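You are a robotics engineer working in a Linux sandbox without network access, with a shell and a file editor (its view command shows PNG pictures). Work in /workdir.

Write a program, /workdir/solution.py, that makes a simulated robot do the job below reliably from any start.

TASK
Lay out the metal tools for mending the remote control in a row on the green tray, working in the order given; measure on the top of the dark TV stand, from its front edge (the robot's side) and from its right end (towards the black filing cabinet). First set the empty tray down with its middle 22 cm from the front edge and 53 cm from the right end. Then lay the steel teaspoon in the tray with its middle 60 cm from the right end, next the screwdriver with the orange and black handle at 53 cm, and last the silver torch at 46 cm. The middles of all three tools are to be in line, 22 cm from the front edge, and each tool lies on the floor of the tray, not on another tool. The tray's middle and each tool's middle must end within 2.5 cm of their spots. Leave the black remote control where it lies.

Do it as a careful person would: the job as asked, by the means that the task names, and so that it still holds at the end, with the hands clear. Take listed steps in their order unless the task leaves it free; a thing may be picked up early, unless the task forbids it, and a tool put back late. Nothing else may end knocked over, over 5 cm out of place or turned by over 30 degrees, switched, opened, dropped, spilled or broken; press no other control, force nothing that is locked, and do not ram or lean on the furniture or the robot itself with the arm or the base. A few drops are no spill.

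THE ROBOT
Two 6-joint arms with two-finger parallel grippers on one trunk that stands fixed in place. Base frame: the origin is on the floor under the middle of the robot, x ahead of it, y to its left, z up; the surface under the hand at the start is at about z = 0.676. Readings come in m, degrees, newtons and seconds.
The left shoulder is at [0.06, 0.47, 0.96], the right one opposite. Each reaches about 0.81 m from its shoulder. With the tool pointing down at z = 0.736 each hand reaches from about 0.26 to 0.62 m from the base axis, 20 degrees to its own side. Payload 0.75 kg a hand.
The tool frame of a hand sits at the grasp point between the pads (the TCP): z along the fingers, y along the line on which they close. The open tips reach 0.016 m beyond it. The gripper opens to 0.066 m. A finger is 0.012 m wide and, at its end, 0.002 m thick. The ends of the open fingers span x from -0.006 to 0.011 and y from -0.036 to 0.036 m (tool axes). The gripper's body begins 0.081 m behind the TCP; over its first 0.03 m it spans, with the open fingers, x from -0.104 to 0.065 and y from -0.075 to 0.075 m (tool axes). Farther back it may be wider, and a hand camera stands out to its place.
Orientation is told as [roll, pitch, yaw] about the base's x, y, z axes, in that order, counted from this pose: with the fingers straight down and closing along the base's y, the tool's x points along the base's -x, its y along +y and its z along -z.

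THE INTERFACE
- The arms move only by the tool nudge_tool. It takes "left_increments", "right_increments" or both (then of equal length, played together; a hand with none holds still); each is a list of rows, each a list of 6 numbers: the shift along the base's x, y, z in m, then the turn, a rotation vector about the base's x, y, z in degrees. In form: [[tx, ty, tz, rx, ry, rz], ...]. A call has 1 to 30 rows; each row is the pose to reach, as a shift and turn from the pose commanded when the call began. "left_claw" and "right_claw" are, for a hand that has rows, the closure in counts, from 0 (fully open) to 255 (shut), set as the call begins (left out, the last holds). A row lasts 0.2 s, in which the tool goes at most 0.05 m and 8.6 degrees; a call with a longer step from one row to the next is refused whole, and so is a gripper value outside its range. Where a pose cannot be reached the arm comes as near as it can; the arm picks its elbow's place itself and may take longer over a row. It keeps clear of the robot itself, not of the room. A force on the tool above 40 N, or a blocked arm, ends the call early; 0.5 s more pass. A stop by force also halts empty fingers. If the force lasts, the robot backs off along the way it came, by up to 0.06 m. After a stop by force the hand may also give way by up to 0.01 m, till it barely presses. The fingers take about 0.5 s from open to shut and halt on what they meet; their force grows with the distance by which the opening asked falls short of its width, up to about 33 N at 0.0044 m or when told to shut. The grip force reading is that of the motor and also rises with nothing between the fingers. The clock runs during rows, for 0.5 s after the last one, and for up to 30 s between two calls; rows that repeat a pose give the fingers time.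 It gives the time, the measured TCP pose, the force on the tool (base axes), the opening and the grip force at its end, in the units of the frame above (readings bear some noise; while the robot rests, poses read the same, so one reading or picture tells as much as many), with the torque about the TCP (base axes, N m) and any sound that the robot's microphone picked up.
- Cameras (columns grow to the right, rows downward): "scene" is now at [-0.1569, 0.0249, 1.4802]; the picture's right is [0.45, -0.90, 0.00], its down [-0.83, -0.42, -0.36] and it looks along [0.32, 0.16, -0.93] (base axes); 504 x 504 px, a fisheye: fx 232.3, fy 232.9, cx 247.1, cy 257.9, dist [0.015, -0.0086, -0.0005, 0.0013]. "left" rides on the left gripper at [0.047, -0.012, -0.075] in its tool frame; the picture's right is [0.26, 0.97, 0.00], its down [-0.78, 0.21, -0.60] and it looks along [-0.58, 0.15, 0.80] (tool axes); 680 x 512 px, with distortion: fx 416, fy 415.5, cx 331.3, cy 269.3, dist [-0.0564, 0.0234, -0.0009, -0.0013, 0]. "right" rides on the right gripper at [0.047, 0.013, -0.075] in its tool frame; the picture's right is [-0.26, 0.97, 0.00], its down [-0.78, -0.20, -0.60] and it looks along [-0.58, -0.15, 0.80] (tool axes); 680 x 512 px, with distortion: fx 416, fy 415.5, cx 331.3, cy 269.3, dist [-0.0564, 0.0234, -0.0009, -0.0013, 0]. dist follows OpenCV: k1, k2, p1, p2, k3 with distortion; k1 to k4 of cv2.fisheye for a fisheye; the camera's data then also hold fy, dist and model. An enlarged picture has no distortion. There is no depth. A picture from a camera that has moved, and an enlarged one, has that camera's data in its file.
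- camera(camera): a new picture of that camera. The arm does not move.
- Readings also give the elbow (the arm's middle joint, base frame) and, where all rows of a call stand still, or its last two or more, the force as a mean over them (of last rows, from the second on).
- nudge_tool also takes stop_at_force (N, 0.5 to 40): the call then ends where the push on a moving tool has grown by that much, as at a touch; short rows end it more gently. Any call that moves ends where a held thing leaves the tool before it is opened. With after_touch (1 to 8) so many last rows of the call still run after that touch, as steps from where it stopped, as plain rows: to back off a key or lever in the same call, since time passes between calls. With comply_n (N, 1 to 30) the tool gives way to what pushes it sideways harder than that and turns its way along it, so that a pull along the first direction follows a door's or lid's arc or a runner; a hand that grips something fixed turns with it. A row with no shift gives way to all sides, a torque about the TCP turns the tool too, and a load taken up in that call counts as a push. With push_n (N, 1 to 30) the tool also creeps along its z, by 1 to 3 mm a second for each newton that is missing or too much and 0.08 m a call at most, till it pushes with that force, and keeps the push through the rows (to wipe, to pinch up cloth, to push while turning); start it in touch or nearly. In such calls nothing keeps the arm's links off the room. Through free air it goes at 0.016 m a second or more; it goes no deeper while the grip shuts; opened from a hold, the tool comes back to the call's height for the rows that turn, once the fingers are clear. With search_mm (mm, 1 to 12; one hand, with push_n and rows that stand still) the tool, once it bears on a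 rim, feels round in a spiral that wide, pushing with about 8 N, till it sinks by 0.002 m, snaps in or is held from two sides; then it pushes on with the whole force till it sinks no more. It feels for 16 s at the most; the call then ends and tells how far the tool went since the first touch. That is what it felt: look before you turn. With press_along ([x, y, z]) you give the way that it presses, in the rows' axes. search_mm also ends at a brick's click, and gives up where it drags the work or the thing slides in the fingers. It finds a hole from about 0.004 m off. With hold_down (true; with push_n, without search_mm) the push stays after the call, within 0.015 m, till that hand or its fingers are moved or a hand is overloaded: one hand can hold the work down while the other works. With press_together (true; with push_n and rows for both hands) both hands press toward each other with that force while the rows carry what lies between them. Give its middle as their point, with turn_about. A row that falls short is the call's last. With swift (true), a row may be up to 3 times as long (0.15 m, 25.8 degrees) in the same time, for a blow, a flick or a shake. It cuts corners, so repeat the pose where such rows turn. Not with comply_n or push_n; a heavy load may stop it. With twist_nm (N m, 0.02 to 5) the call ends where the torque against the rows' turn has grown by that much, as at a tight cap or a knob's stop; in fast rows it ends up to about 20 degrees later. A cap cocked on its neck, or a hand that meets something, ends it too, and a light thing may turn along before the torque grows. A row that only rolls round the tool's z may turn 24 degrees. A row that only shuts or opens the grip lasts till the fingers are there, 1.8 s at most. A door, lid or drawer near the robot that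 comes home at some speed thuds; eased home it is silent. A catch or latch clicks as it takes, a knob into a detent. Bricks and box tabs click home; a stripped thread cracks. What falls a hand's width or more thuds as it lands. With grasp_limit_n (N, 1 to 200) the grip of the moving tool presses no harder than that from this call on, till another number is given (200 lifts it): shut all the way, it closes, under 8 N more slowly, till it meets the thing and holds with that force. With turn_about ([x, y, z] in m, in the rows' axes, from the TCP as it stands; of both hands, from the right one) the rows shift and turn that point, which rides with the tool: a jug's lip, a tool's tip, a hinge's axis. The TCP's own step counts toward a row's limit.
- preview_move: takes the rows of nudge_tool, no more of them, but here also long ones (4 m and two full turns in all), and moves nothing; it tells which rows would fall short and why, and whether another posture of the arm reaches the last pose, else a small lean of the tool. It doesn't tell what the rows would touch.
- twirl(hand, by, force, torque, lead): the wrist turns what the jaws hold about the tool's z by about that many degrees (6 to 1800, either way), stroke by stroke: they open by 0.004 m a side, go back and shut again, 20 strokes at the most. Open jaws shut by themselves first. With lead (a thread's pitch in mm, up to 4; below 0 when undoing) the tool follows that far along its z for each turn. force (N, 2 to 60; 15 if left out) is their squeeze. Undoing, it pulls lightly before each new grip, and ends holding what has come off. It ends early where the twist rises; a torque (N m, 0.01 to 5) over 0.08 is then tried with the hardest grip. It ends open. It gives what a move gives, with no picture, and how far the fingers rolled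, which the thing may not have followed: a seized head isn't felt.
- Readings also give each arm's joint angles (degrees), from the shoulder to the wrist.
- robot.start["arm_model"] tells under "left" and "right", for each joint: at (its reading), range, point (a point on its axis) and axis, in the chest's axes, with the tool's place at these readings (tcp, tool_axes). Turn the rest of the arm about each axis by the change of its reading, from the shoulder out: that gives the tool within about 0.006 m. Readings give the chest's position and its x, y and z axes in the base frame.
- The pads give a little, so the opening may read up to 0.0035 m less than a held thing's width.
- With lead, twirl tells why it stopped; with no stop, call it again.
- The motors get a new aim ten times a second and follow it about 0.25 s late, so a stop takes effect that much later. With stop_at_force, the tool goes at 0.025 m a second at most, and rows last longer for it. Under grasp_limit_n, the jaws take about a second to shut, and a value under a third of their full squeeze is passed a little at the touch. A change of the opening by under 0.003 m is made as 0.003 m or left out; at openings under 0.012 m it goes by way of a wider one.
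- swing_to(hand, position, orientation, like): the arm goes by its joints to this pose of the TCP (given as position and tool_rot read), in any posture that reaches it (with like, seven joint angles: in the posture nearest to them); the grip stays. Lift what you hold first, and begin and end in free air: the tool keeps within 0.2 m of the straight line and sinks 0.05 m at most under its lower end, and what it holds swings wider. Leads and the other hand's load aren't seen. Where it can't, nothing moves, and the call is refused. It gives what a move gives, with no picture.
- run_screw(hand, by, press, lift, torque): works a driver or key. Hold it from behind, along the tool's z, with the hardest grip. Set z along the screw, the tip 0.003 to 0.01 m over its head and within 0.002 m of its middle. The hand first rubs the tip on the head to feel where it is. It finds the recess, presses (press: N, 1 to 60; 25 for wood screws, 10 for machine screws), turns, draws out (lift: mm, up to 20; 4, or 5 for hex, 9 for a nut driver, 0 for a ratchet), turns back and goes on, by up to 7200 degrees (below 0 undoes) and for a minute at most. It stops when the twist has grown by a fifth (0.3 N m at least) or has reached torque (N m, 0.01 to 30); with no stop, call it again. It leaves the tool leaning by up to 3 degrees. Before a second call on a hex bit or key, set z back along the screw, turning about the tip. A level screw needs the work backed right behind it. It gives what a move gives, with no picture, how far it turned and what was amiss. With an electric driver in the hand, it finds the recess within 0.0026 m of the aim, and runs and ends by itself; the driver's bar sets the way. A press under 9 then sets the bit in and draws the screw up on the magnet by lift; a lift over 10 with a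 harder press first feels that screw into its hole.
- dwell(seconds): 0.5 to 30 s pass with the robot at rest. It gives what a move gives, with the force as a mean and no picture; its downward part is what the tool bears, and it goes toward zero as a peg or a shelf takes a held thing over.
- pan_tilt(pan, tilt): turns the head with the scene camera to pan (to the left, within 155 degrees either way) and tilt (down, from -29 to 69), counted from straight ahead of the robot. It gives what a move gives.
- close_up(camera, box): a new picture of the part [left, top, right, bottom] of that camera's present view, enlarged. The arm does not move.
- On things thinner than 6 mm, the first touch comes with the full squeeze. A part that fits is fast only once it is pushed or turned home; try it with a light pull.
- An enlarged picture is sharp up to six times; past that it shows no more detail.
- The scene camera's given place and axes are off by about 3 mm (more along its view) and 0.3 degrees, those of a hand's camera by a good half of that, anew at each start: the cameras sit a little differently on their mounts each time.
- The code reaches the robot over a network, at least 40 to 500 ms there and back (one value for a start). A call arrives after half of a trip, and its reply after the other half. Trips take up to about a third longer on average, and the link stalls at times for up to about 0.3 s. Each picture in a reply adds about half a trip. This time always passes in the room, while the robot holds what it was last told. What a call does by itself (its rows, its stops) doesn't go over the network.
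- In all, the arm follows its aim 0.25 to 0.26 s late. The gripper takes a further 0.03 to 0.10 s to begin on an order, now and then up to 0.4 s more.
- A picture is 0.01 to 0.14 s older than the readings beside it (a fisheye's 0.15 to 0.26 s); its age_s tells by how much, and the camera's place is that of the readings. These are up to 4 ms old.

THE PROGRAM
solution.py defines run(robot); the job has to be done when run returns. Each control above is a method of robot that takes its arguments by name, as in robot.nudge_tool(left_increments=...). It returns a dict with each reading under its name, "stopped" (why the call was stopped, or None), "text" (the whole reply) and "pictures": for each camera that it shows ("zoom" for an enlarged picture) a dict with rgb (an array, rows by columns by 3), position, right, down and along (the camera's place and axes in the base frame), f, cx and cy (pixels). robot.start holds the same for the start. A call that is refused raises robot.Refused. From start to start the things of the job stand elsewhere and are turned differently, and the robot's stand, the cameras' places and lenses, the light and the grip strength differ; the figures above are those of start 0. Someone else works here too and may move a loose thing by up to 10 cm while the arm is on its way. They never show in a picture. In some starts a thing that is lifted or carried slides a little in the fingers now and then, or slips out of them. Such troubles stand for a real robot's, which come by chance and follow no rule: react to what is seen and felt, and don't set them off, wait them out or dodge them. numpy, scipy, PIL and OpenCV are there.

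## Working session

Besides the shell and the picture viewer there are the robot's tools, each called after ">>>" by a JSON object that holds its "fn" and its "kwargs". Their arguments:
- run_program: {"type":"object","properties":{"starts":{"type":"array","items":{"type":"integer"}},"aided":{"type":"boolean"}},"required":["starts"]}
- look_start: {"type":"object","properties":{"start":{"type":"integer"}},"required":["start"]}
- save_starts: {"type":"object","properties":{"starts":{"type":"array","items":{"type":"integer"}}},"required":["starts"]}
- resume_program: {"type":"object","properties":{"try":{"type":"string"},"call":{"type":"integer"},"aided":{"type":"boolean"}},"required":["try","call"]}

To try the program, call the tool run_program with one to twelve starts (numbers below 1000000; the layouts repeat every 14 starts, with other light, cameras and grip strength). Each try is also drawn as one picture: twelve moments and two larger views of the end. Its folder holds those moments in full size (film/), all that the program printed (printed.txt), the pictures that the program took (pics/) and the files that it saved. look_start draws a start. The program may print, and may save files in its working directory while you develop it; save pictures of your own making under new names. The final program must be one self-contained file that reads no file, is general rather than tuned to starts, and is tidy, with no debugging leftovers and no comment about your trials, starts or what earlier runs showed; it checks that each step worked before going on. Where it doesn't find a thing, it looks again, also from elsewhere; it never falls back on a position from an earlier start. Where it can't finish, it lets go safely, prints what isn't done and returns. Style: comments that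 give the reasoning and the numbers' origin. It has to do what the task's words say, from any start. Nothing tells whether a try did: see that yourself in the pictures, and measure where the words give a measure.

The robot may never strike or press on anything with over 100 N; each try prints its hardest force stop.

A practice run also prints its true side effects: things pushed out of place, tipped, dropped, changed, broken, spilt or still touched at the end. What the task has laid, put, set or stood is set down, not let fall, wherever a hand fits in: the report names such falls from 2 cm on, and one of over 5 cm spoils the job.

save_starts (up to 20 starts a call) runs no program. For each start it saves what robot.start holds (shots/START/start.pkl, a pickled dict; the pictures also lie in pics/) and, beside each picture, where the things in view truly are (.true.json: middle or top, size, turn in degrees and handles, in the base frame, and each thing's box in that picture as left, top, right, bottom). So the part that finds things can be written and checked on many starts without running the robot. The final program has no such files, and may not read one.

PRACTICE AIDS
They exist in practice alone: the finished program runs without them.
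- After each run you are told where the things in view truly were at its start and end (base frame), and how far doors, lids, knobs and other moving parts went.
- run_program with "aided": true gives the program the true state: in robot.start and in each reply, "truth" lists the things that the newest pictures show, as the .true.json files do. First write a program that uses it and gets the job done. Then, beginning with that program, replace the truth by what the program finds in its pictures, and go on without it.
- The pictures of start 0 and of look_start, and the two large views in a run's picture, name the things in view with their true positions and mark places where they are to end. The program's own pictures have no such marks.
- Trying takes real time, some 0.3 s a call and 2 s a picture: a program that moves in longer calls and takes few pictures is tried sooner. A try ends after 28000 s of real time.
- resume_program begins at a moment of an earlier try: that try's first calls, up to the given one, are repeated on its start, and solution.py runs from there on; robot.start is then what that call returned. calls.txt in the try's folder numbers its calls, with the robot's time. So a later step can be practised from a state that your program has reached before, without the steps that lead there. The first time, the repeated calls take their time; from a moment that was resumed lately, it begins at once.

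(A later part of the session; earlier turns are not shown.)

```bash
cd /workdir && grep -v "  cal" runs/017_start1/dev.txt | cut -c1-250 | awk '/SABOTAGE teas/{n++} n==2 || n==3' | sed 's/| scre.*| teas/| teas/; s/| remo.*//' | grep -v "grip 66\|\[240 380 374\]\|-440" | sed -n 1,110p | cut -c1-170
```

```text
[100   209] SABOTAGE teaspoon 8 30 5
[101   211]   grip 16.8 -> 16.9 0.0
[102   212]   move r [ 291 -103  155] miss [ 1.6  0.7 -0.8] F [0.2, -3.4, -10.0] op 16.9
[104   217] >> SABOTAGE
[107   217] SURVEY 26 6.1s goal [478   2] tray [478  -2] 1 e[7 0] | teas [ 266 -127] -11 e[-7  5] TILT176 z0.684 
[107   217] PLAN r:teas c6 g0+p0 r0,0 ->0.298,-0.039,90 8.2s unsettled ['teas']
[107   217] >> right hand: teaspoon to x 0.298, y -0.039
[109   238]   move r [ 352 -144  174] miss [ 0.2  1.6 -0.1] F [-15.2, -12.4, 0.1] op 65.7
[110   238]   sight [ 282.9 -130.2] -9.7 pitch 30 was [ 266.4 -127.5] truth [ 273. -132.  684.] -10.0 176
[112   244] >> the teaspoon lies otherwise than it seemed
[112   244] PLAN r:teas c6 g0+p-20 r0,0 ->0.298,-0.009,90 8.2s unsettled ['teas']
[112   244] >> right hand: teaspoon to x 0.298, y -0.009
[114   257]   move r [ 316 -136  178] miss [-1.2 -0.   0.1] F [-8.8, -11.6, 1.3] op 65.7
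[115   257]   sight [ 281.8 -130.1] -9.7 pitch 30 was [ 282.9 -130.2] truth [ 273. -132.  684.] -10.0 176
[116   259]   move r [ 305 -134  118] miss [-1.9 -3.7 -0.1] F [3.7, 3.6, 5.1] op 65.7
[117   259]   sight [ 279.9 -129. ] -9.8 pitch 30 was [ 281.8 -130.1] truth [ 273. -132.  684.] -10.0 176
[118   262]   grip 32.8 -> 32.7 0.0
[119   264]   move r [ 296 -132   86] miss [ 0.3 -0.5 -1.4] F [4.0, 4.4, 5.0] op 32.7
[120   264]   sight [ 278.  -128.5] -9.7 pitch 30 was [ 279.9 -129. ] truth [ 273. -132.  684.] -10.0 176
[121   267]   move r [ 291 -131   64] miss [0.1 0.3 0.3] F [1.6, 1.3, 6.6] op 32.7
[122   267]   sight [ 275.8 -128.3] -9.7 pitch 30 was [ 278.  -128.5] truth [ 273. -132.  684.] -10.0 176
[123   269]   move r [ 285 -130   46] miss [-1.1 -0.3 -0.3] F [4.2, 3.0, 5.3] op 32.7
[124   271]   grip 0.0 -> 0.0 19.8
[125   272]   move r [ 285 -130   45] miss [0.3 0.3 0.4] F [-1.1, -3.1, 4.6] op 0.0
[126   275]   grip 14.8 -> 15.0 0.0
[127   277]   move r [ 290 -131   75] miss [0.8 0.5 0.6] F [-3.3, -2.8, -8.9] op 15.0
[128   279]   move r [ 304 -133  155] miss [-0.4  0.2  0.6] F [-3.3, -2.3, -9.4] op 15.0
[130   283] >> the fingers did not get the teaspoon
[133   283] SURVEY 32 6.6s goal [478   2] tray [478  -2] 1 e[7 0] | teas [ 266 -128] -11 e[-7  4] TILT176 z0.684 
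[133   283] PLAN r:teas c7 g0-p10 r0,0 ->0.298,-0.009,90 8.6s unsettled ['teas']
[133   283] >> right hand: teaspoon to x 0.298, y -0.009
[136   310]   move r [ 318 -138  178] miss [-0.4  0.5 -1.6] F [-12.9, -12.2, 0.7] op 65.7
[137   310]   sight [ 283.5 -135.6] -12.4 pitch -18 was [ 266.4 -127.5] truth [ 273. -132.  684.] -10.0 176
[140   321] >> the teaspoon lies otherwise than it seemed
[140   321] PLAN r:teas c7 g0+p10 r0,0 ->0.298,-0.009,-90 10.3s unsettled ['teas']
[140   321] >> right hand: teaspoon to x 0.298, y -0.009
[142   336]   move r [ 265 -131  167] miss [ 1.3 -1.   0.3] F [-4.6, -12.0, 1.3] op 65.7
[143   336]   sight [ 279.9 -132.1] -7.8 pitch 0 was [ 283.5 -135.6] truth [ 273. -132.  684.] -10.0 176
[145   342] >> the teaspoon lies otherwise than it seemed
[145   342] PLAN r:teas c7 g0+p20 r0,0 ->0.298,-0.009,-90 8.9s unsettled ['teas']
[145   342] >> right hand: teaspoon to x 0.298, y -0.009
[147   355]   move r [ 333 -139  149] miss [ 0.5  2.  -1.1] F [-9.3, -10.5, 3.6] op 65.7
[148   355]   sight [ 281.7 -131.9] -8.2 pitch 0 was [ 279.9 -132.1] truth [ 273. -132.  684.] -10.0 176
[149   358]   move r [ 313 -136   89] miss [-0.9 -1.9 -0.3] F [4.3, 2.6, 5.2] op 65.7
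[150   358]   sight [ 282.4 -132.1] -8.2 pitch 0 was [ 281.7 -131.9] truth [ 273. -132.  684.] -10.0 176
[151   361]   grip 28.4 -> 28.7 0.1
[152   363]   move r [ 303 -136   56] miss [-0.1  0.  -0. ] F [3.8, 2.4, 4.5] op 28.7
[153   363]   sight [ 281.3 -132.1] -8.0 pitch 0 was [ 282.4 -132.1] truth [ 273. -132.  684.] -10.0 176
[154   365]   move r [ 294 -135   34] miss [0.5 0.7 2.3] F [4.7, 4.5, 3.7] op 28.7
[155   365]   sight [ 280.  -132.4] -7.9 pitch 0 was [ 281.3 -132.1] truth [ 273. -132.  684.] -10.0 176
[156   368]   move r [ 286 -134   16] miss [-1.   1.8 -0.3] F [2.9, 1.2, 8.3] op 28.3
[157   370]   grip 0.0 -> 4.9 24.4
[158   372]   move r [ 287 -135   81] miss [0.1 0.3 2.4] F [7.6, 8.2, -9.1] op 4.9
[159   372]   held 39 agree 0.79 slide [ 0.6 -0.1  0. ] [0.  1.2 0.5] seen [ 281. -134.  736.] -7.8 truth [ 272. -132.  747.] -9.0 177
[160   376]   move r [295 -41  82] miss [-2.3  0.1 -2.1] F [-7.9, -12.3, 6.2] op 4.9
[160   376] SABOTAGE teaspoon 10 14 1
[161   378]   grip 16.8 -> 16.9 0.0
[162   379]   move r [306 -64 155] miss [ 1.4 -0.5 -3.3] F [8.5, 13.4, -7.3] op 16.9
[164   384] >> SABOTAGE
[167   384] SURVEY 40 5.5s goal [478   2] tray [478  -2] 1 e[7 0] | scre [ 587 -271] -0 e[5 0] | torc [ 456 -358] 0 e[7 0] 
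[173   395] SURVEY 41 1.6s goal [478   1] tray [478  -2] 1 e[7 0] | scre [ 587 -271] -0 e[5 0] | torc [ 456 -358] 0 e[7 0] 
[179   401] SURVEY 42 1.5s goal [477   2] tray [478  -2] 1 e[7 0] | scre [ 587 -271] -0 e[5 0] | torc [ 456 -358] 0 e[7 0] 
[181   409]   move l [400 250 220] miss [-0.5  0.4  0.1] F [-11.2, 8.8, -0.2] op 65.9
[182   409] SURVEY 44 1.3s goal [477   2] tray [478  -2] 1 e[7 0] | scre [ 587 -271] -0 e[5 0] | torc [ 456 -358] 0 e[7 0] 
[183   415]   move l [400 200 220] miss [-0.9  1.  -0.6] F [-12.0, 10.3, -2.4] op 65.9
[184   415] SURVEY 46 1.4s goal [477   2] tray [478  -2] 1 e[7 0] | scre [ 587 -271] -0 e[5 0] | torc [ 456 -358] 0 e[7 0] 
[185   419]   move l [290 330 220] miss [ 0.4  1.  -1.8] F [10.4, -8.0, -1.2] op 65.9
[186   419] SURVEY 48 1.4s goal [477   2] tray [478  -2] 1 e[7 0] | scre [ 587 -271] -0 e[5 0] | torc [ 456 -358] 0 e[7 0] 
[187   423]   move l [290 200 220] miss [ 0.7 -1.8  1.2] F [-8.2, 10.4, -1.6] op 65.9
[188   423] SURVEY 50 1.4s goal [477   2] tray [478  -2] 1 e[7 0] | scre [ 587 -271] -0 e[5 0] | torc [ 456 -358] 0 e[7 0] 
[189   427]   move l [290  50 220] miss [-1.3  1.2 -2.1] F [-7.7, 17.9, -0.6] op 65.9
[190   427] SURVEY 52 2.5s goal [477   2] tray [478  -2] 1 e[7 0] | scre [ 587 -271] -0 e[5 0] | torc [ 456 -358] 0 e[7 0] 
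[194   440]   move r [ 400 -250  220] miss [ 1.5 -0.6  2.8] F [-12.6, -8.9, 0.4] op 65.5
[195   440] SURVEY 54 1.4s goal [477   2] tray [478  -2] 1 e[7 0] | scre [ 587 -271] -0 e[5 0] | torc [ 456 -358] 0 e[7 0] 
[196   445]   move r [ 400 -200  220] miss [0.6 0.6 0.6] F [-13.1, -10.8, -2.9] op 65.5
[197   445] SURVEY 56 1.4s goal [477   2] tray [478  -2] 1 e[7 0] | scre [ 587 -271] -0 e[5 0] | torc [ 456 -358] 0 e[7 0] 
[198   449]   move r [ 290 -330  220] miss [-2.2 -2.8 -2.7] F [11.2, 8.0, -0.4] op 65.5
[199   449] SURVEY 58 2.6s goal [477   2] tray [478  -2] 1 e[7 0] | scre [ 587 -271] -0 e[5 0] | torc [ 456 -358] 0 e[7 0] 
[200   454]   move r [ 290 -200  220] miss [1.8 1.5 0.5] F [-8.3, -11.8, -2.2] op 65.5
[201   454] SURVEY 60 2.4s goal [477   2] tray [478  -2] 1 e[7 0] | scre [ 587 -271] -0 e[5 0] | torc [ 456 -358] 0 e[7 0] 
[202   459]   move r [290 -50 220] miss [ 0.3 -2.  -0.5] F [-9.0, -17.0, -2.3] op 65.5
[203   459] SURVEY 62 2.6s goal [477   2] tray [478  -2] 1 e[7 0] | teas [256 294] -91 e[ 50 309] TILT18 z0.053
[205   468] PLAN l:teas c7 g0+p20 r-10,0 ->0.477,0.072,-179 0.2s unsettled ['teas']
[205   468] >> left hand: teaspoon to x 0.477, y 0.072
[207   474]   move l [279 304 173] miss [ 0.5 -0.7  2.2] F [-9.1, 7.3, 2.5] op 65.9
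[210   481] >> the teaspoon is not where it was seen
[213   481] SURVEY 64 5.2s goal [477   2] tray [478  -2] 1 e[7 0] | scre [ 587 -271] -0 e[5 0] | torc [ 455 -358] 0 e[6 0] 
[219   491] SURVEY 65 1.3s goal [478   1] tray [478  -2] 1 e[7 0] | scre [ 587 -271] -0 e[5 0] | torc [ 455 -358] 0 e[6 0] 
[225   497] SURVEY 66 1.3s goal [477   2] tray [478  -2] 1 e[7 0] | scre [ 587 -271] -0 e[5 0] | torc [ 455 -358] 0 e[6 0] 
[227   505]   move l [400 250 220] miss [ 1.5  0.6 -1.6] F [-10.9, 8.4, 1.4] op 65.9
[228   505] SURVEY 68 1.2s goal [477   2] tray [478  -2] 1 e[7 0] | scre [ 587 -271] -0 e[5 0] | torc [ 455 -358] 0 e[6 0] 
[229   510]   move l [400 200 220] miss [ 0.6  0.8 -1. ] F [-12.2, 10.5, -1.3] op 65.9
[230   510] SURVEY 70 1.2s goal [477   2] tray [478  -2] 1 e[7 0] | scre [ 587 -271] -0 e[5 0] | torc [ 455 -358] 0 e[6 0] 
[231   514]   move l [290 330 220] miss [ 2.  -2.1  0.9] F [10.8, -8.1, -1.1] op 65.9
[232   514] SURVEY 72 1.2s goal [477   2] tray [478  -2] 1 e[7 0] | scre [ 587 -271] -0 e[5 0] | torc [ 455 -358] 0 e[6 0] 
[233   517]   move l [290 200 220] miss [ 0.6 -1.8  1.6] F [-8.2, 10.4, -1.3] op 65.9
[234   517] SURVEY 74 1.2s goal [477   2] tray [478  -2] 1 e[7 0] | scre [ 587 -271] -0 e[5 0] | torc [ 455 -358] 0 e[6 0] 
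[235   521]   move l [290  50 220] miss [-0.6  1.  -0.8] F [-8.5, 17.6, -1.2] op 65.9
[236   521] SURVEY 76 2.2s goal [477   2] tray [478  -2] 1 e[7 0] | scre [ 587 -271] -0 e[5 0] | torc [ 455 -358] 0 e[6 0] 
[240   533]   move r [ 400 -250  220] miss [ 2.   2.7 -0.6] F [-10.9, -7.8, 0.2] op 65.5
[241   533] SURVEY 78 1.2s goal [477   2] tray [478  -2] 1 e[7 0] | scre [ 587 -271] -0 e[5 0] | torc [ 455 -358] 0 e[6 0] 
[242   539]   move r [ 400 -200  220] miss [-2.2 -1.4  0.1] F [-12.5, -9.8, -2.0] op 65.5
[243   539] SURVEY 80 1.2s goal [477   2] tray [478  -2] 1 e[7 0] | scre [ 587 -271] -0 e[5 0] | torc [ 455 -358] 0 e[6 0] 
[244   542]   move r [ 290 -330  220] miss [ 1.9 -1.2  2.1] F [10.3, 7.3, -1.0] op 65.5
[245   542] SURVEY 82 2.3s goal [477   2] tray [478  -2] 1 e[7 0] | teas [253  86] -88 e[ 47 101] TILT18 z0.053
[247   550] PLAN l:teas c7 g0-p-20 r10,0 ->0.477,0.072,-179 0.4s unsettled ['teas']
[247   550] >> left hand: teaspoon to x 0.477, y 0.072
[249   557]   move l [275 104 173] miss [-0.4  1.2  1.8] F [-7.2, 12.4, 3.3] op 65.9
[252   563] >> the teaspoon is not where it was seen
[255   563] SURVEY 84 4.8s goal [477   2] tray [478  -2] 1 e[7 0] | scre [ 587 -271] -0 e[5 0] | torc [ 456 -358] 0 e[7 0] 
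```

```bash
cd /workdir && wc -l src/*.py && cat build.sh && cat src/a_geometry.py src/b_things.py
```

```text
   98 src/a_geometry.py
  147 src/b_things.py
  265 src/c_seeing.py
  232 src/d_arm.py
  209 src/e_plan.py
  385 src/f_job.py
 1336 total
#!/bin/sh
# ./build.sh dev | final
cd /workdir; cat src/[a-f]_*.py > dev/sol.py
if [ "$1" = dev ]; then cat dev/sol.py dev/wrap.py > solution.py; else cp dev/sol.py solution.py; fi
python3 -c "import solution" && wc -l dev/sol.py
"""Set the green tray on its spot, then lay the teaspoon, the screwdriver and the torch in it.

The head camera measures the stand and the things on it. The arms' readings are off by several
degrees, so each hand camera matches what it sees against that measurement and so learns where
its hand truly is. The job is a loop: look, do the first step that is not met, look again.
Lengths are in metres and angles in radians unless they are multiplied by MM or DEG.
"""
import collections
import copy
import functools
import itertools

import cv2
import numpy as np
from scipy.spatial import cKDTree
from scipy.spatial.transform import Rotation

MM, DEG = 0.001, np.pi / 180
UP = np.array([0.0, 0.0, 1.0])
DOWN = np.diag([-1.0, 1.0, -1.0])   # tool axes at roll = pitch = yaw = 0
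TOP = 0.676                         # height of the stand's top, from the robot's description


class Setback(Exception):
    """A step did not go as planned; the job goes on from a fresh look."""


# ---------------------------------------------------------------- geometry

def rot(vector):
    return cv2.Rodrigues(np.asarray(vector, float))[0]


def rotvec(matrix):
    return Rotation.from_matrix(matrix).as_rotvec()


def from_rpy(degrees):
    return Rotation.from_euler('xyz', degrees, degrees=True).as_matrix() @ DOWN


def wrap(angle, period=2 * np.pi):
    return (angle + period / 2) % period - period / 2


def unit(v):
    return v / (np.linalg.norm(v, axis=-1, keepdims=True) + 1e-12)


def squared_up(axes):
    """The rotation nearest to three rounded axes, which become its columns."""
    u, _, vt = np.linalg.svd(np.array(axes, float).T)
    return u @ vt


def turning(levers):
    """For each lever, the 3 x 3 matrix that takes a small rotation to the shift of its end."""
    return np.cross(np.eye(3), levers[..., None, :]).swapaxes(-1, -2)


class View:
    """A picture with its camera's place p and axes R (columns: right, down, along)."""

    def __init__(self, picture):
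        self.rgb = picture['rgb']
        self.p = np.array(picture['position'], float)
        self.R = squared_up([picture['right'], picture['down'], picture['along']])
        self.f = np.array([picture['f'], picture.get('fy', picture['f'])], float)
        self.centre = np.array([picture['cx'], picture['cy']], float)
        self.dist = np.array(picture.get('dist', np.zeros(5)), float)
        self.fisheye = picture.get('model') == 'fisheye'
        self.clear = np.ones(self.rgb.shape[:2], np.uint8)   # 0 where the view is blocked

    def project(self, points):
        c = (points - self.p) @ self.R
        xy = c[..., :2] / np.maximum(c[..., 2:], 1e-3)
        r2 = np.minimum((xy ** 2).sum(-1, keepdims=True), 2.0 if not self.fisheye else np.inf)
        if self.fisheye:
            r = np.sqrt(r2) + 1e-9
            angle = np.arctan(r)
            xy = xy / r * angle * np.polyval(np.r_[self.dist[::-1], 1], angle ** 2)
        else:   # the tangential terms stay under a pixel and are left out
            k1, k2, _, _, k3 = self.dist
            xy = xy * (1 + r2 * (k1 + r2 * (k2 + r2 * k3)))
        return xy * self.f + self.centre

    def shows(self, pixels):
        height, width = self.clear.shape
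        u, v = np.moveaxis(np.clip(np.rint(pixels), -1, 10000).astype(int), -1, 0)
        inside = (u >= 3) & (u < width - 3) & (v >= 3) & (v < height - 3)
        return inside & (self.clear[np.clip(v, 0, height - 1), np.clip(u, 0, width - 1)] > 0)


def sample(image, pixels):
    """The image's values at a two-dimensional array of pixel positions."""
    return cv2.remap(image, pixels.astype(np.float32), None, cv2.INTER_LINEAR,
                     borderMode=cv2.BORDER_REPLICATE)


# ---------------------------------------------------------------- the things

# What changes inward across an outline, as weights on (brightness, greenness).
METAL, ORANGE, DARK, GREEN, WOOD = (1.0, -0.7), (0.9, -0.7), (0.0, -1.0), (0.0, 1.0), (-1.0, 0.0)


class Shape:
    """A thing's surface as a stack of rings, about its middle, x along it, z up from its foot."""

    def __init__(self, name, rings, tones, grasps=None):
        self.name, self.rings, self.tones = name, rings, np.array(tones)
        self.grasps = grasps   # places along a tool, in mm, where it may be taken, with their costs
        parts = [np.linspace(a, b, int(np.abs(b - a).max() / (3 * MM)) + 2) for a, b in zip(rings, rings[1:])]
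        self.surface = np.concatenate(parts).reshape(-1, 3)
        self.surface_tones = np.repeat(self.tones[:-1], [part[..., 0].size for part in parts], axis=0)


def tube(name, stations, grasps):
    """Stations are (place along it, height of its axis, half width, half height, tone), in mm."""
    a = np.linspace(0, 2 * np.pi, 24, endpoint=False)
    rings = [np.c_[np.full(24, s), w * np.cos(a), z + h * np.sin(a)] for s, z, w, h, _ in stations]
    return Shape(name, np.array(rings) * MM, [station[4] for station in stations], grasps)


def rod(name, profile, height, slope, grasps):
    return tube(name, [(s, height + slope * s, r, r, tone) for s, r, tone in profile], grasps)


def box(name, half_length, half_width, height, tone):
    corners = np.array([[1, 1], [-1, 1], [-1, -1], [1, -1]]) * [half_length, half_width]
    edge = np.concatenate([np.linspace(a, b, int(np.abs(b - a).max() / 4), endpoint=False)
                           for a, b in zip(corners, np.roll(corners, -1, 0))])
    rings = [np.c_[edge, np.full(len(edge), z)] for z in (0, height)]
    return Shape(name, np.array(rings) * MM, [tone, tone])


# Sizes as measured in enlarged pictures. A tool is best taken at its balance point, or it swivels
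# between the pads; for the spoon that is the neck, which arches 10 mm over the ground.
SPOON = tube('teaspoon', [(s, z, w, 1, METAL) for s, z, w in [
    (-70, 2, 2.3), (-67, 2, 4.6), (-50, 3, 4.5), (-25, 7.2, 3.7), (0, 11.3, 2.4), (20, 13.5, 2.2),
    (25, 13, 3.9), (30, 12, 10), (37, 11.2, 13.5), (45, 11.2, 14.7), (55, 11.4, 13), (64, 12, 8),
    (69, 12, 2)]], grasps={0: 0, 12: 3, -22: 4})
SCREWDRIVER = rod('screwdriver', [
    (-102, 7, ORANGE), (-99.5, 13, ORANGE), (-94.5, 16.5, ORANGE), (-78, 16.6, DARK), (-54, 16.7, DARK),
    (-36, 15, DARK), (-21, 12.4, ORANGE), (-12, 13.5, ORANGE), (-5, 13.2, ORANGE), (-1, 9.8, ORANGE),
    (0.5, 2.5, METAL), (89, 2.5, DARK), (102, 1, DARK)],
    height=13, slope=-0.05, grasps={-54: 0, -30: 4, -78: 6, 25: 8})
TORCH = rod('torch', [(s, r, METAL) for s, r in [
    (-80.5, 14.6), (21, 14.6), (30, 16.7), (43, 21.6), (79, 21.6), (80.5, 20.4)]],
    height=19.1, slope=0.048, grasps={0: 0, 12: 3, -22: 5, -45: 12})
TRAY = box('tray', 125, 165, 40, GREEN)
REMOTE = box('remote control', 87, 23, 17, DARK)
TRAY_HALF, TRAY_FLOOR, TRAY_WALL = np.array([125, 165]) * MM, 4 * MM, 3 * MM
STAND_DEPTH = 0.45    # the robot's deck hides the front edge from the head camera
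STAND_LENGTH = 1.05   # the part right of the exercise ball, which rests on the stand
BALL_SPOT, BALL_RADIUS = (0.22, 1.215), 0.22   # from the front edge, from the right end

# The task's spots: (from the front edge, from the right end), in the task's order.
SPOTS = {TRAY: (0.22, 0.53), SPOON: (0.22, 0.60), SCREWDRIVER: (0.22, 0.53), TORCH: (0.22, 0.46)}
TOOLS = (SPOON, SCREWDRIVER, TORCH)


class Thing:
    """A shape at a pose: the origin of its frame p and its axes R."""

    def __init__(self, shape, xy, yaw, z=TOP):
        self.shape, self.p, self.R = shape, np.array([xy[0], xy[1], z]), rot(yaw * UP)

    @property
    def yaw(self):
        return np.arctan2(self.R[1, 0], self.R[0, 0])

    def placed(self, points):
        return points @ self.R.T + self.p

    def local(self, points):
        return (points - self.p) @ self.R

    @property
    def surface(self):
        return self.placed(self.shape.surface)

    def moved(self, motion, pivot=None):
        """A copy, shifted by motion[:3] and turned by motion[3:] about a pivot or its origin."""
        other, turn, pivot = copy.copy(self), rot(motion[3:]), self.p if pivot is None else pivot
        other.p, other.R = pivot + turn @ (self.p - pivot) + motion[:3], turn @ self.R
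        return other

    def differs(self, other):
        """How far, on average, its surface lies from the same in another pose."""
        return np.linalg.norm(self.surface - other.surface, axis=1).mean()

    def clearance(self, other):
        """How far it lies from another thing, seen from above."""
        return cKDTree(other.surface[:, :2]).query(self.surface[::5, :2])[0].min()

    def outline(self, eye):
        """Points of the silhouette seen from eye, anticlockwise, with their tangents and tones."""
        def shadow(points):
            return (points[..., :2] - eye[:2]) / np.maximum(eye[2] - points[..., 2:], 0.02)

        rings = shadow(self.placed(self.shape.rings))
        low = rings.min((0, 1))
        scale = 900 / (rings.max((0, 1)) - low).max()
        rings = (rings - low) * scale + 5
        mask = np.zeros(rings.max((0, 1)).astype(int)[::-1] + 6, np.uint8)
        for pair in zip(rings, rings[1:]):
            cv2.fillConvexPoly(mask, cv2.convexHull(np.rint(np.vstack(pair) * 16).astype(np.int32)), 1, shift=4)
        if self.shape is TORCH and self.local(eye)[0] < TORCH.rings[0, 0, 0]:
            # Its flat tail mirrors the ground, so what shows is the upper rim of the tail.
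            cv2.fillConvexPoly(mask, np.rint(rings[0]).astype(np.int32), 0)
            mask = cv2.morphologyEx(mask, cv2.MORPH_OPEN, np.ones((3, 3), np.uint8))
        edge = max(cv2.findContours(mask, cv2.RETR_EXTERNAL, cv2.CHAIN_APPROX_NONE)[0], key=len)[::-1, 0]
        picks = np.linspace(0, len(edge), 160 if self.shape is TRAY else 90, endpoint=False).astype(int)
        tangents = unit(edge[(picks + 6) % len(edge)] - edge[picks - 6])
        flat, surface = (edge[picks] - 5) / scale + low, self.surface
        nearest = cKDTree(shadow(surface)).query(flat)[1]
        z, tones = surface[nearest, 2:], self.shape.surface_tones[nearest]
        on_tray = abs(self.p[2] - TOP - TRAY_FLOOR) < MM
        keep = np.any(tones != DARK, axis=1) | on_tray   # dark on wood shows no edge
        return np.c_[eye[:2] + flat * (eye[2] - z), z][keep], np.c_[tangents, 0 * z][keep], tones[keep]


class Stand(Thing):
    """The stand's top: its origin is the far right corner, x points to the wall, y to the left."""

    def __init__(self, xy, yaw):
        super().__init__(None, xy, yaw)

    def spot(self, from_front, from_right):
        return self.placed(np.array([from_front - STAND_DEPTH, from_right, 0]))

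    def margin(self, points):
        """How far points lie inside the edges."""
        x, y, _ = np.moveaxis(self.local(points), -1, 0)
        return np.min([-x, x + STAND_DEPTH, y, STAND_LENGTH - y], axis=0)

    def outline(self, eye):
        """The edges that stand out dark against the wall or the floor."""
        edges = [([0, 0, 0], [0, STAND_LENGTH, 0], 100), ([-0.15, 0, 0], [0, 0, 0], 25)]
        if self.margin(eye) > 0.01:
            edges.append(([-STAND_DEPTH, STAND_LENGTH, 0], [-STAND_DEPTH, 0, 0], 70))
        points = np.concatenate([np.linspace(a, b, n + 2)[1:-1] for a, b, n in edges])
        tangents = np.concatenate([np.tile(unit(np.subtract(b, a)), (n, 1)) for a, b, n in edges])
        return self.placed(points), tangents @ self.R.T, np.tile(WOOD, (len(points), 1))
```

```bash
cd /workdir && cat src/c_seeing.py
```

```text
# ---------------------------------------------------------------- seeing

def tones_of(view):
    """Log brightness of the red channel, which is low on both wood and tray, and greenness."""
    r, g, b = cv2.split(cv2.GaussianBlur(view.rgb.astype(np.float32), (0, 0), 0.8))
    return cv2.merge([np.log(r + 25), np.clip(2.5 * (g - (r + b) / 2) / (g + 20), 0, 1.2)])


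def rigid(points, centre):
    """How points shift with a small shift and turn about a centre: one 3 x 6 matrix each."""
    return np.concatenate([np.tile(np.eye(3), (len(points), 1, 1)), turning(points - centre)], axis=2)


def match(view, outline, motion, doubt, tries=600):
    """Lay outlines on a picture's edges. Their points shift by motion @ x, and x has the prior
    covariance doubt. Gives x, its covariance and each point's agreement (0 to 1, NaN if unseen)."""
    points, tangents, weights = outline
    tones, prior = tones_of(view), np.linalg.inv(doubt)

    def normals(at):
        along = unit(view.project(at + 1e-4 * tangents) - view.project(at))
        return np.stack([-along[:, 1], along[:, 0]], axis=1)

    def refine(x):
        for span in (14, 9, 6, 4, 4):
            at = points + motion @ x
            pixels, outward = view.project(at), normals(at)
            seen = view.shows(pixels + 3 * outward) & view.shows(pixels - 3 * outward)
            gradient = np.stack([((view.project(at + 1e-5 * axis) - pixels) * outward).sum(1) / 1e-5
                                 for axis in np.eye(3)], axis=1)
            blur = 0.8 + 0.6 * MM * np.linalg.norm(gradient, axis=1)   # pixels plus the shapes' error
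            offsets = np.arange(-span - 1, span + 1.1, 0.5) * np.maximum(blur / 1.5, 1)[:, None]
            line = pixels[:, None] + offsets[..., None] * outward[:, None]
            beside = 1.5 * (outward[:, None, ::-1] * [1, -1])
            profile = (sum(sample(tones, line + k * beside) for k in (-1, 0, 1)) * weights[:, None]).sum(-1) / 3
            drop = (profile[:, :-4] - profile[:, 4:]) * view.shows(line[:, 2:-2])
            best = np.argmax(drop * np.exp(-np.linspace(-1, 1, drop.shape[1]) ** 2), axis=1)
            rows = np.arange(len(best))
            strength = np.maximum(drop[rows, best], 0) ** 2
            strength = seen * strength / (strength + 0.12 ** 2)
            jacobian = np.einsum('ni,nik->nk', gradient, motion)
            wanted = offsets[rows, best + 2] + jacobian @ x
            for _ in range(3):
                miss = (wanted - jacobian @ x) / blur
                trust = strength / (1 + (miss / max(1.5, span / 3)) ** 2) ** 2 / (2 * blur) ** 2
                information = prior + jacobian.T @ (jacobian * trust[:, None])
                x = np.linalg.solve(information, jacobian.T @ (trust * wanted))
        agreement = strength / (1 + ((wanted - jacobian @ x) / blur / 1.5) ** 2)
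        return x, np.linalg.inv(information), np.where(seen, agreement, np.nan)

    # Random draws from the prior, ranked on a blurred picture, give the starts for the fine fit.
    draws = np.random.default_rng(0).standard_normal((tries, len(doubt))) @ np.linalg.cholesky(doubt).T
    soft, outward = cv2.GaussianBlur(tones, (0, 0), 3), normals(points)[::2]
    pixels = view.project(points[::2] + np.einsum('nik,tk->tni', motion[::2], draws))
    drop = ((sample(soft, pixels - 6 * outward) - sample(soft, pixels + 6 * outward)) * weights[::2]).sum(-1)
    scores = (np.clip(drop, -0.2, 0.5) * view.shows(pixels - 6 * outward) * view.shows(pixels + 6 * outward)).sum(1)
    fits = [refine(x) for x in [np.zeros(len(doubt)), *draws[np.argsort(-scores)[:tries // 200]]]]
    return max(fits, key=lambda one: np.nansum(one[2]) - 1.5 * one[0] @ prior @ one[0])


def share(agreement, least=12):
    """The mean agreement of the points in view; NaN if too few are."""
    seen = agreement[~np.isnan(agreement)]
    return seen.mean() if len(seen) >= least else np.nan


def fit(view, thing, ways, pivot):
    """Move a thing until its outline fits; gives it and the agreement. Each column of ways is a
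    shift and turn about the pivot that it may well have made."""
    for scale, tries in ((1, 600), (0.3, 1)):
        outline = thing.outline(view.p)
        x, _, agreement = match(view, outline, rigid(outline[0], pivot) @ ways * scale, np.eye(ways.shape[1]), tries)
        thing = thing.moved(ways @ x * scale, pivot)
    return thing, np.nan_to_num(share(agreement))


def refit(view, thing, shift, turn):
    """Fit a thing by sliding it over its ground."""
    return fit(view, thing, np.diag([shift, shift, 0, 0, 0, turn])[:, [0, 1, 5]], thing.p)


def ground(point, tray):
    """The height of what a thing at this point lies on."""
    return TOP + TRAY_FLOOR * bool(tray and np.all(np.abs(tray.local(point)[:2]) < TRAY_HALF))


def refit_fallen(view, thing, tray):
    """A tool that has fallen may lean on the tray's rim or another tool, one end on the ground."""
    fits = []
    for pitch in np.arange(-30, 31, 6) * DEG:
        guess = Thing(thing.shape, thing.p, thing.yaw)
        foot = guess.placed(0.85 * thing.shape.rings[-1, 0] * [np.sign(pitch), 0, 0])
        guess = guess.moved(np.r_[0, 0, ground(foot, tray) - TOP, pitch * guess.R[:, 1]], foot)
        guess.p[:2] = view.p[:2] + (thing.p - view.p)[:2] * (view.p - guess.p)[2] / (view.p - thing.p)[2]
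        guess, agreement = refit(view, guess, 10 * MM, 6 * DEG)
        fits.append((agreement - 0.04 * (abs(pitch) > DEG) - 0.1 * abs(pitch), guess, agreement))
    return max(fits, key=lambda one: one[0])[1:]


CELL = 2.5 * MM
GRID = np.stack(np.meshgrid(np.arange(0.12, 0.90, CELL), np.arange(-0.75, 0.65, CELL), indexing='ij'), axis=-1)


def from_above(view, image, z):
    """An image redrawn on GRID at height z; zero where the view does not show it."""
    pixels = view.project(np.dstack([GRID, np.full(GRID.shape[:2], z)]))
    return cv2.GaussianBlur(sample(image.astype(np.float32), pixels) * view.shows(pixels), (0, 0), 0.7)


def search(layers, yaws, count):
    """Slide and turn a template over maps from above. Layers are (map, probes), a probe being
    (x, y, weight). Gives the best distinct (score, xy, yaw)."""
    found = []
    for yaw in yaws:
        score = 0
        for layer, probes in layers:
            cells = np.rint(probes[:, :2] @ rot(yaw * UP)[:2, :2].T / CELL).astype(int)
            low = np.minimum(cells.min(0), 0)
            kernel = np.zeros(np.maximum(cells.max(0), 0) - low + 1, np.float32)
            np.add.at(kernel, tuple((cells - low).T), probes[:, 2])
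            score = score + cv2.filter2D(layer, -1, kernel, anchor=(int(-low[1]), int(-low[0])),
                                         borderType=cv2.BORDER_CONSTANT)
        cell = np.unravel_index(np.argmax(score), score.shape)
        found.append((float(score[cell]), GRID[cell], yaw))
    distinct = []
    for one in sorted(found, key=lambda one: -one[0]):
        if all(np.linalg.norm(one[1] - xy) > 0.05 or abs(wrap(one[2] - yaw)) > 40 * DEG for _, xy, yaw in distinct):
            distinct.append(one)
    return distinct[:count]


def probes(points, weight):
    points = np.reshape(points, (-1, 2))
    return np.c_[points, np.full(len(points), weight / max(len(points), 1))]


def patch(xs, ys):
    return [(x, y) for x in xs for y in ys]


def find_stand(view):
    """The far right corner: dark inside, the bright wall behind and beside it."""
    band, back, side = np.arange(5, 35, 5) * MM, np.arange(0.01, 0.85, 0.01), -np.arange(0.01, 0.12, 0.005)
    template = np.vstack([probes(patch(band, back), 0.5), probes(patch(-band, back), -0.5),
                          probes(patch(side, -band), 0.5), probes(patch(side, band), -0.5)])
    bright = tones_of(view)[..., 0]
    layer = from_above(view, bright - np.median(bright[view.clear > 0]), TOP)
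    (score, xy, yaw), = search([(layer, template)], np.arange(-20, 21, 1.5) * DEG, 1)
    stand, agreement = refit(view, Stand(xy, yaw), 5 * MM, 0.7 * DEG)
    return stand if score > 0.4 and agreement > 0.45 else None


def cover(view, points, grow=0):
    """The pixels inside the convex hull of some points."""
    mask = np.zeros(view.clear.shape, np.uint8)
    ahead = points[(points - view.p) @ view.R[:, 2] > 5 * MM]
    if len(ahead):
        cv2.fillConvexPoly(mask, cv2.convexHull(np.rint(view.project(ahead)).astype(np.int32)), 1)
    return cv2.dilate(mask, np.ones((2 * grow + 1, 2 * grow + 1), np.uint8)) > 0


def top_of(view, stand):
    """The pixels that show the stand's top, or what lies on it."""
    rim = [(x, y) for x in np.linspace(0.003, STAND_DEPTH - 0.003, 30) for y in np.linspace(0.003, STAND_LENGTH, 60)]
    return cover(view, np.array([stand.spot(*at) for at in rim])) & (view.clear > 0)


def find_tray(view, stand):
    green = from_above(view, tones_of(view)[..., 1] * top_of(view, stand), TOP + 0.02) > 0.45
    count, labels, stats, _ = cv2.connectedComponentsWithStats(green.astype(np.uint8))
    if count < 2 or stats[1:, cv2.CC_STAT_AREA].max() * CELL ** 2 < np.prod(TRAY_HALF):
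        return None
    cells = GRID[labels == 1 + np.argmax(stats[1:, cv2.CC_STAT_AREA])]
    xy, _, angle = cv2.minAreaRect(cells.astype(np.float32))
    tray, agreement = max((refit(view, Thing(TRAY, xy, (angle + extra) * DEG), 12 * MM, 3 * DEG) for extra in (0, 90)),
                          key=lambda one: one[1])
    return tray if agreement > 0.5 else None


def tool_templates(shape):
    """Probes for the metal map and the orange map: each colour where the tool has it, and
    neither beside the tool, beyond its ends or on its dark parts."""
    places, widths = shape.rings[:, 0, 0], shape.rings[:, 0, 1]
    s = np.arange(places[0] + 3 * MM, places[-1] - 2 * MM, 3 * MM)
    w, tone = np.interp(s, places, widths), shape.tones[np.searchsorted(places, s) - 1]

    def inside(kind):
        return [(a, k * b) for a, b, t in zip(s, w, tone) if tuple(t) == kind for k in (-0.6, 0, 0.6)]

    around = [(a, k * (1.25 * b + 5 * MM)) for a, b in zip(s, w) for k in (-1, 1)]
    ends = patch([places[0] - 12 * MM, places[-1] + 12 * MM], [-3 * MM, 0, 3 * MM])
    part = 0.4 if inside(ORANGE) else 1.0
    return (np.vstack([probes(inside(METAL), part), probes(around, -part), probes(ends, -0.3 * part)]),
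            np.vstack([probes(inside(ORANGE), 1 - part), probes(around + inside(DARK) + inside(METAL), -1)]))


def find_things(view, stand, known, fallen=()):
    """Add to the known things those others that the view shows."""
    things = dict(known)
    tray = things.get(TRAY) or find_tray(view, stand)
    if tray:
        things[TRAY] = tray
    free, tones = top_of(view, stand), tones_of(view)
    if not free.any():
        return things

    def above_surroundings(image):
        image = np.where(free, image - np.median(image[free]), 0)
        coded = np.clip(128 + 100 * image, 0, 255).astype(np.uint8)
        return image - (cv2.medianBlur(coded, 101) - 128.0) / 100

    r, g, b = cv2.split(cv2.GaussianBlur(view.rgb.astype(np.float32), (0, 0), 0.8) + 15)
    not_green = np.clip(1 - 1.5 * tones[..., 1], 0, 1)
    lit = np.clip(above_surroundings(tones[..., 0]) / 0.55, 0, 1) * not_green
    orange = lit * np.clip((np.log(r / b) - 0.45) / 0.3, 0, 1)
    for shape in (SCREWDRIVER, TORCH, SPOON):   # the most distinct first; what is found is blanked
        if shape not in things:
            z = TOP + shape.surface[:, 2].mean() + 3 * MM
            maps = [from_above(view, image * free, z) for image in (lit - orange, orange)]
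            fits = []
            for score, xy, yaw in search(list(zip(maps, tool_templates(shape))), np.arange(0, 360, 5) * DEG, 3):
                start = Thing(shape, xy, yaw, ground(np.r_[xy, TOP], tray))
                if shape in fallen and score > 0.25:
                    thing, agreement = refit_fallen(view, start, tray)
                else:
                    thing, agreement = refit(view, start, 6 * MM, 2.5 * DEG)
                fits.append((score + agreement, score, thing))
            total, score, thing = max(fits, key=lambda one: one[0])
            if score > 0.35 and total > 0.8:
                things[shape] = thing
        if shape in things:
            free = free & ~cover(view, things[shape].surface, 2)
    if REMOTE not in things:
        # The remote is as dark as the wood, but grey instead of brown, and has one red key.
        grey = np.clip(-above_surroundings(np.log(r / b)) / 0.12, 0, 1) * not_green
        red = lit * np.clip((np.log(r / g) - 0.4) / 0.3, 0, 1)
        along = np.arange(-80, 81, 5) * MM
        body = np.vstack([probes(patch(along, np.arange(-18, 19, 6) * MM), 0.7),
                          probes(patch(along, [-0.033, 0.033]) + patch([-0.1, 0.1], along[13:20]), -0.7)])
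        key = probes(patch([0.069, 0.072, 0.075], [0.008, 0.011, 0.014]), 0.4)
        layers = [(from_above(view, image * free, TOP + 0.017), template) for image, template in ((grey, body), (red, key))]
        (score, xy, yaw), = search(layers, np.arange(0, 360, 5) * DEG, 1)
        if score > 0.35:
            things[REMOTE] = Thing(REMOTE, xy, yaw)
    return things


def stitched(views):
    """Enlargements of one picture share its place and axes, so they join into one wide view."""
    wide = copy.copy(views[0])
    wide.f = np.mean([view.f for view in views], axis=0)
    corners = np.array([(corner - view.centre) / view.f * wide.f
                        for view in views for corner in (np.zeros(2), np.array(view.clear.shape[::-1]))])
    wide.centre = -corners.min(0)
    size = tuple(int(n) for n in corners.max(0) + wide.centre)
    wide.rgb, wide.clear = np.zeros((*size[::-1], 3), np.uint8), np.zeros(size[::-1], np.uint8)
    for view in views:
        scale = wide.f / view.f
        warp = np.c_[np.diag(scale), wide.centre - scale * view.centre]
        inside = cv2.warpAffine(view.clear, warp, size, flags=cv2.INTER_NEAREST) > 0
        wide.rgb[inside] = cv2.warpAffine(view.rgb, warp, size, borderMode=cv2.BORDER_REPLICATE)[inside]
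        wide.clear[inside] = 1
    return wide
```

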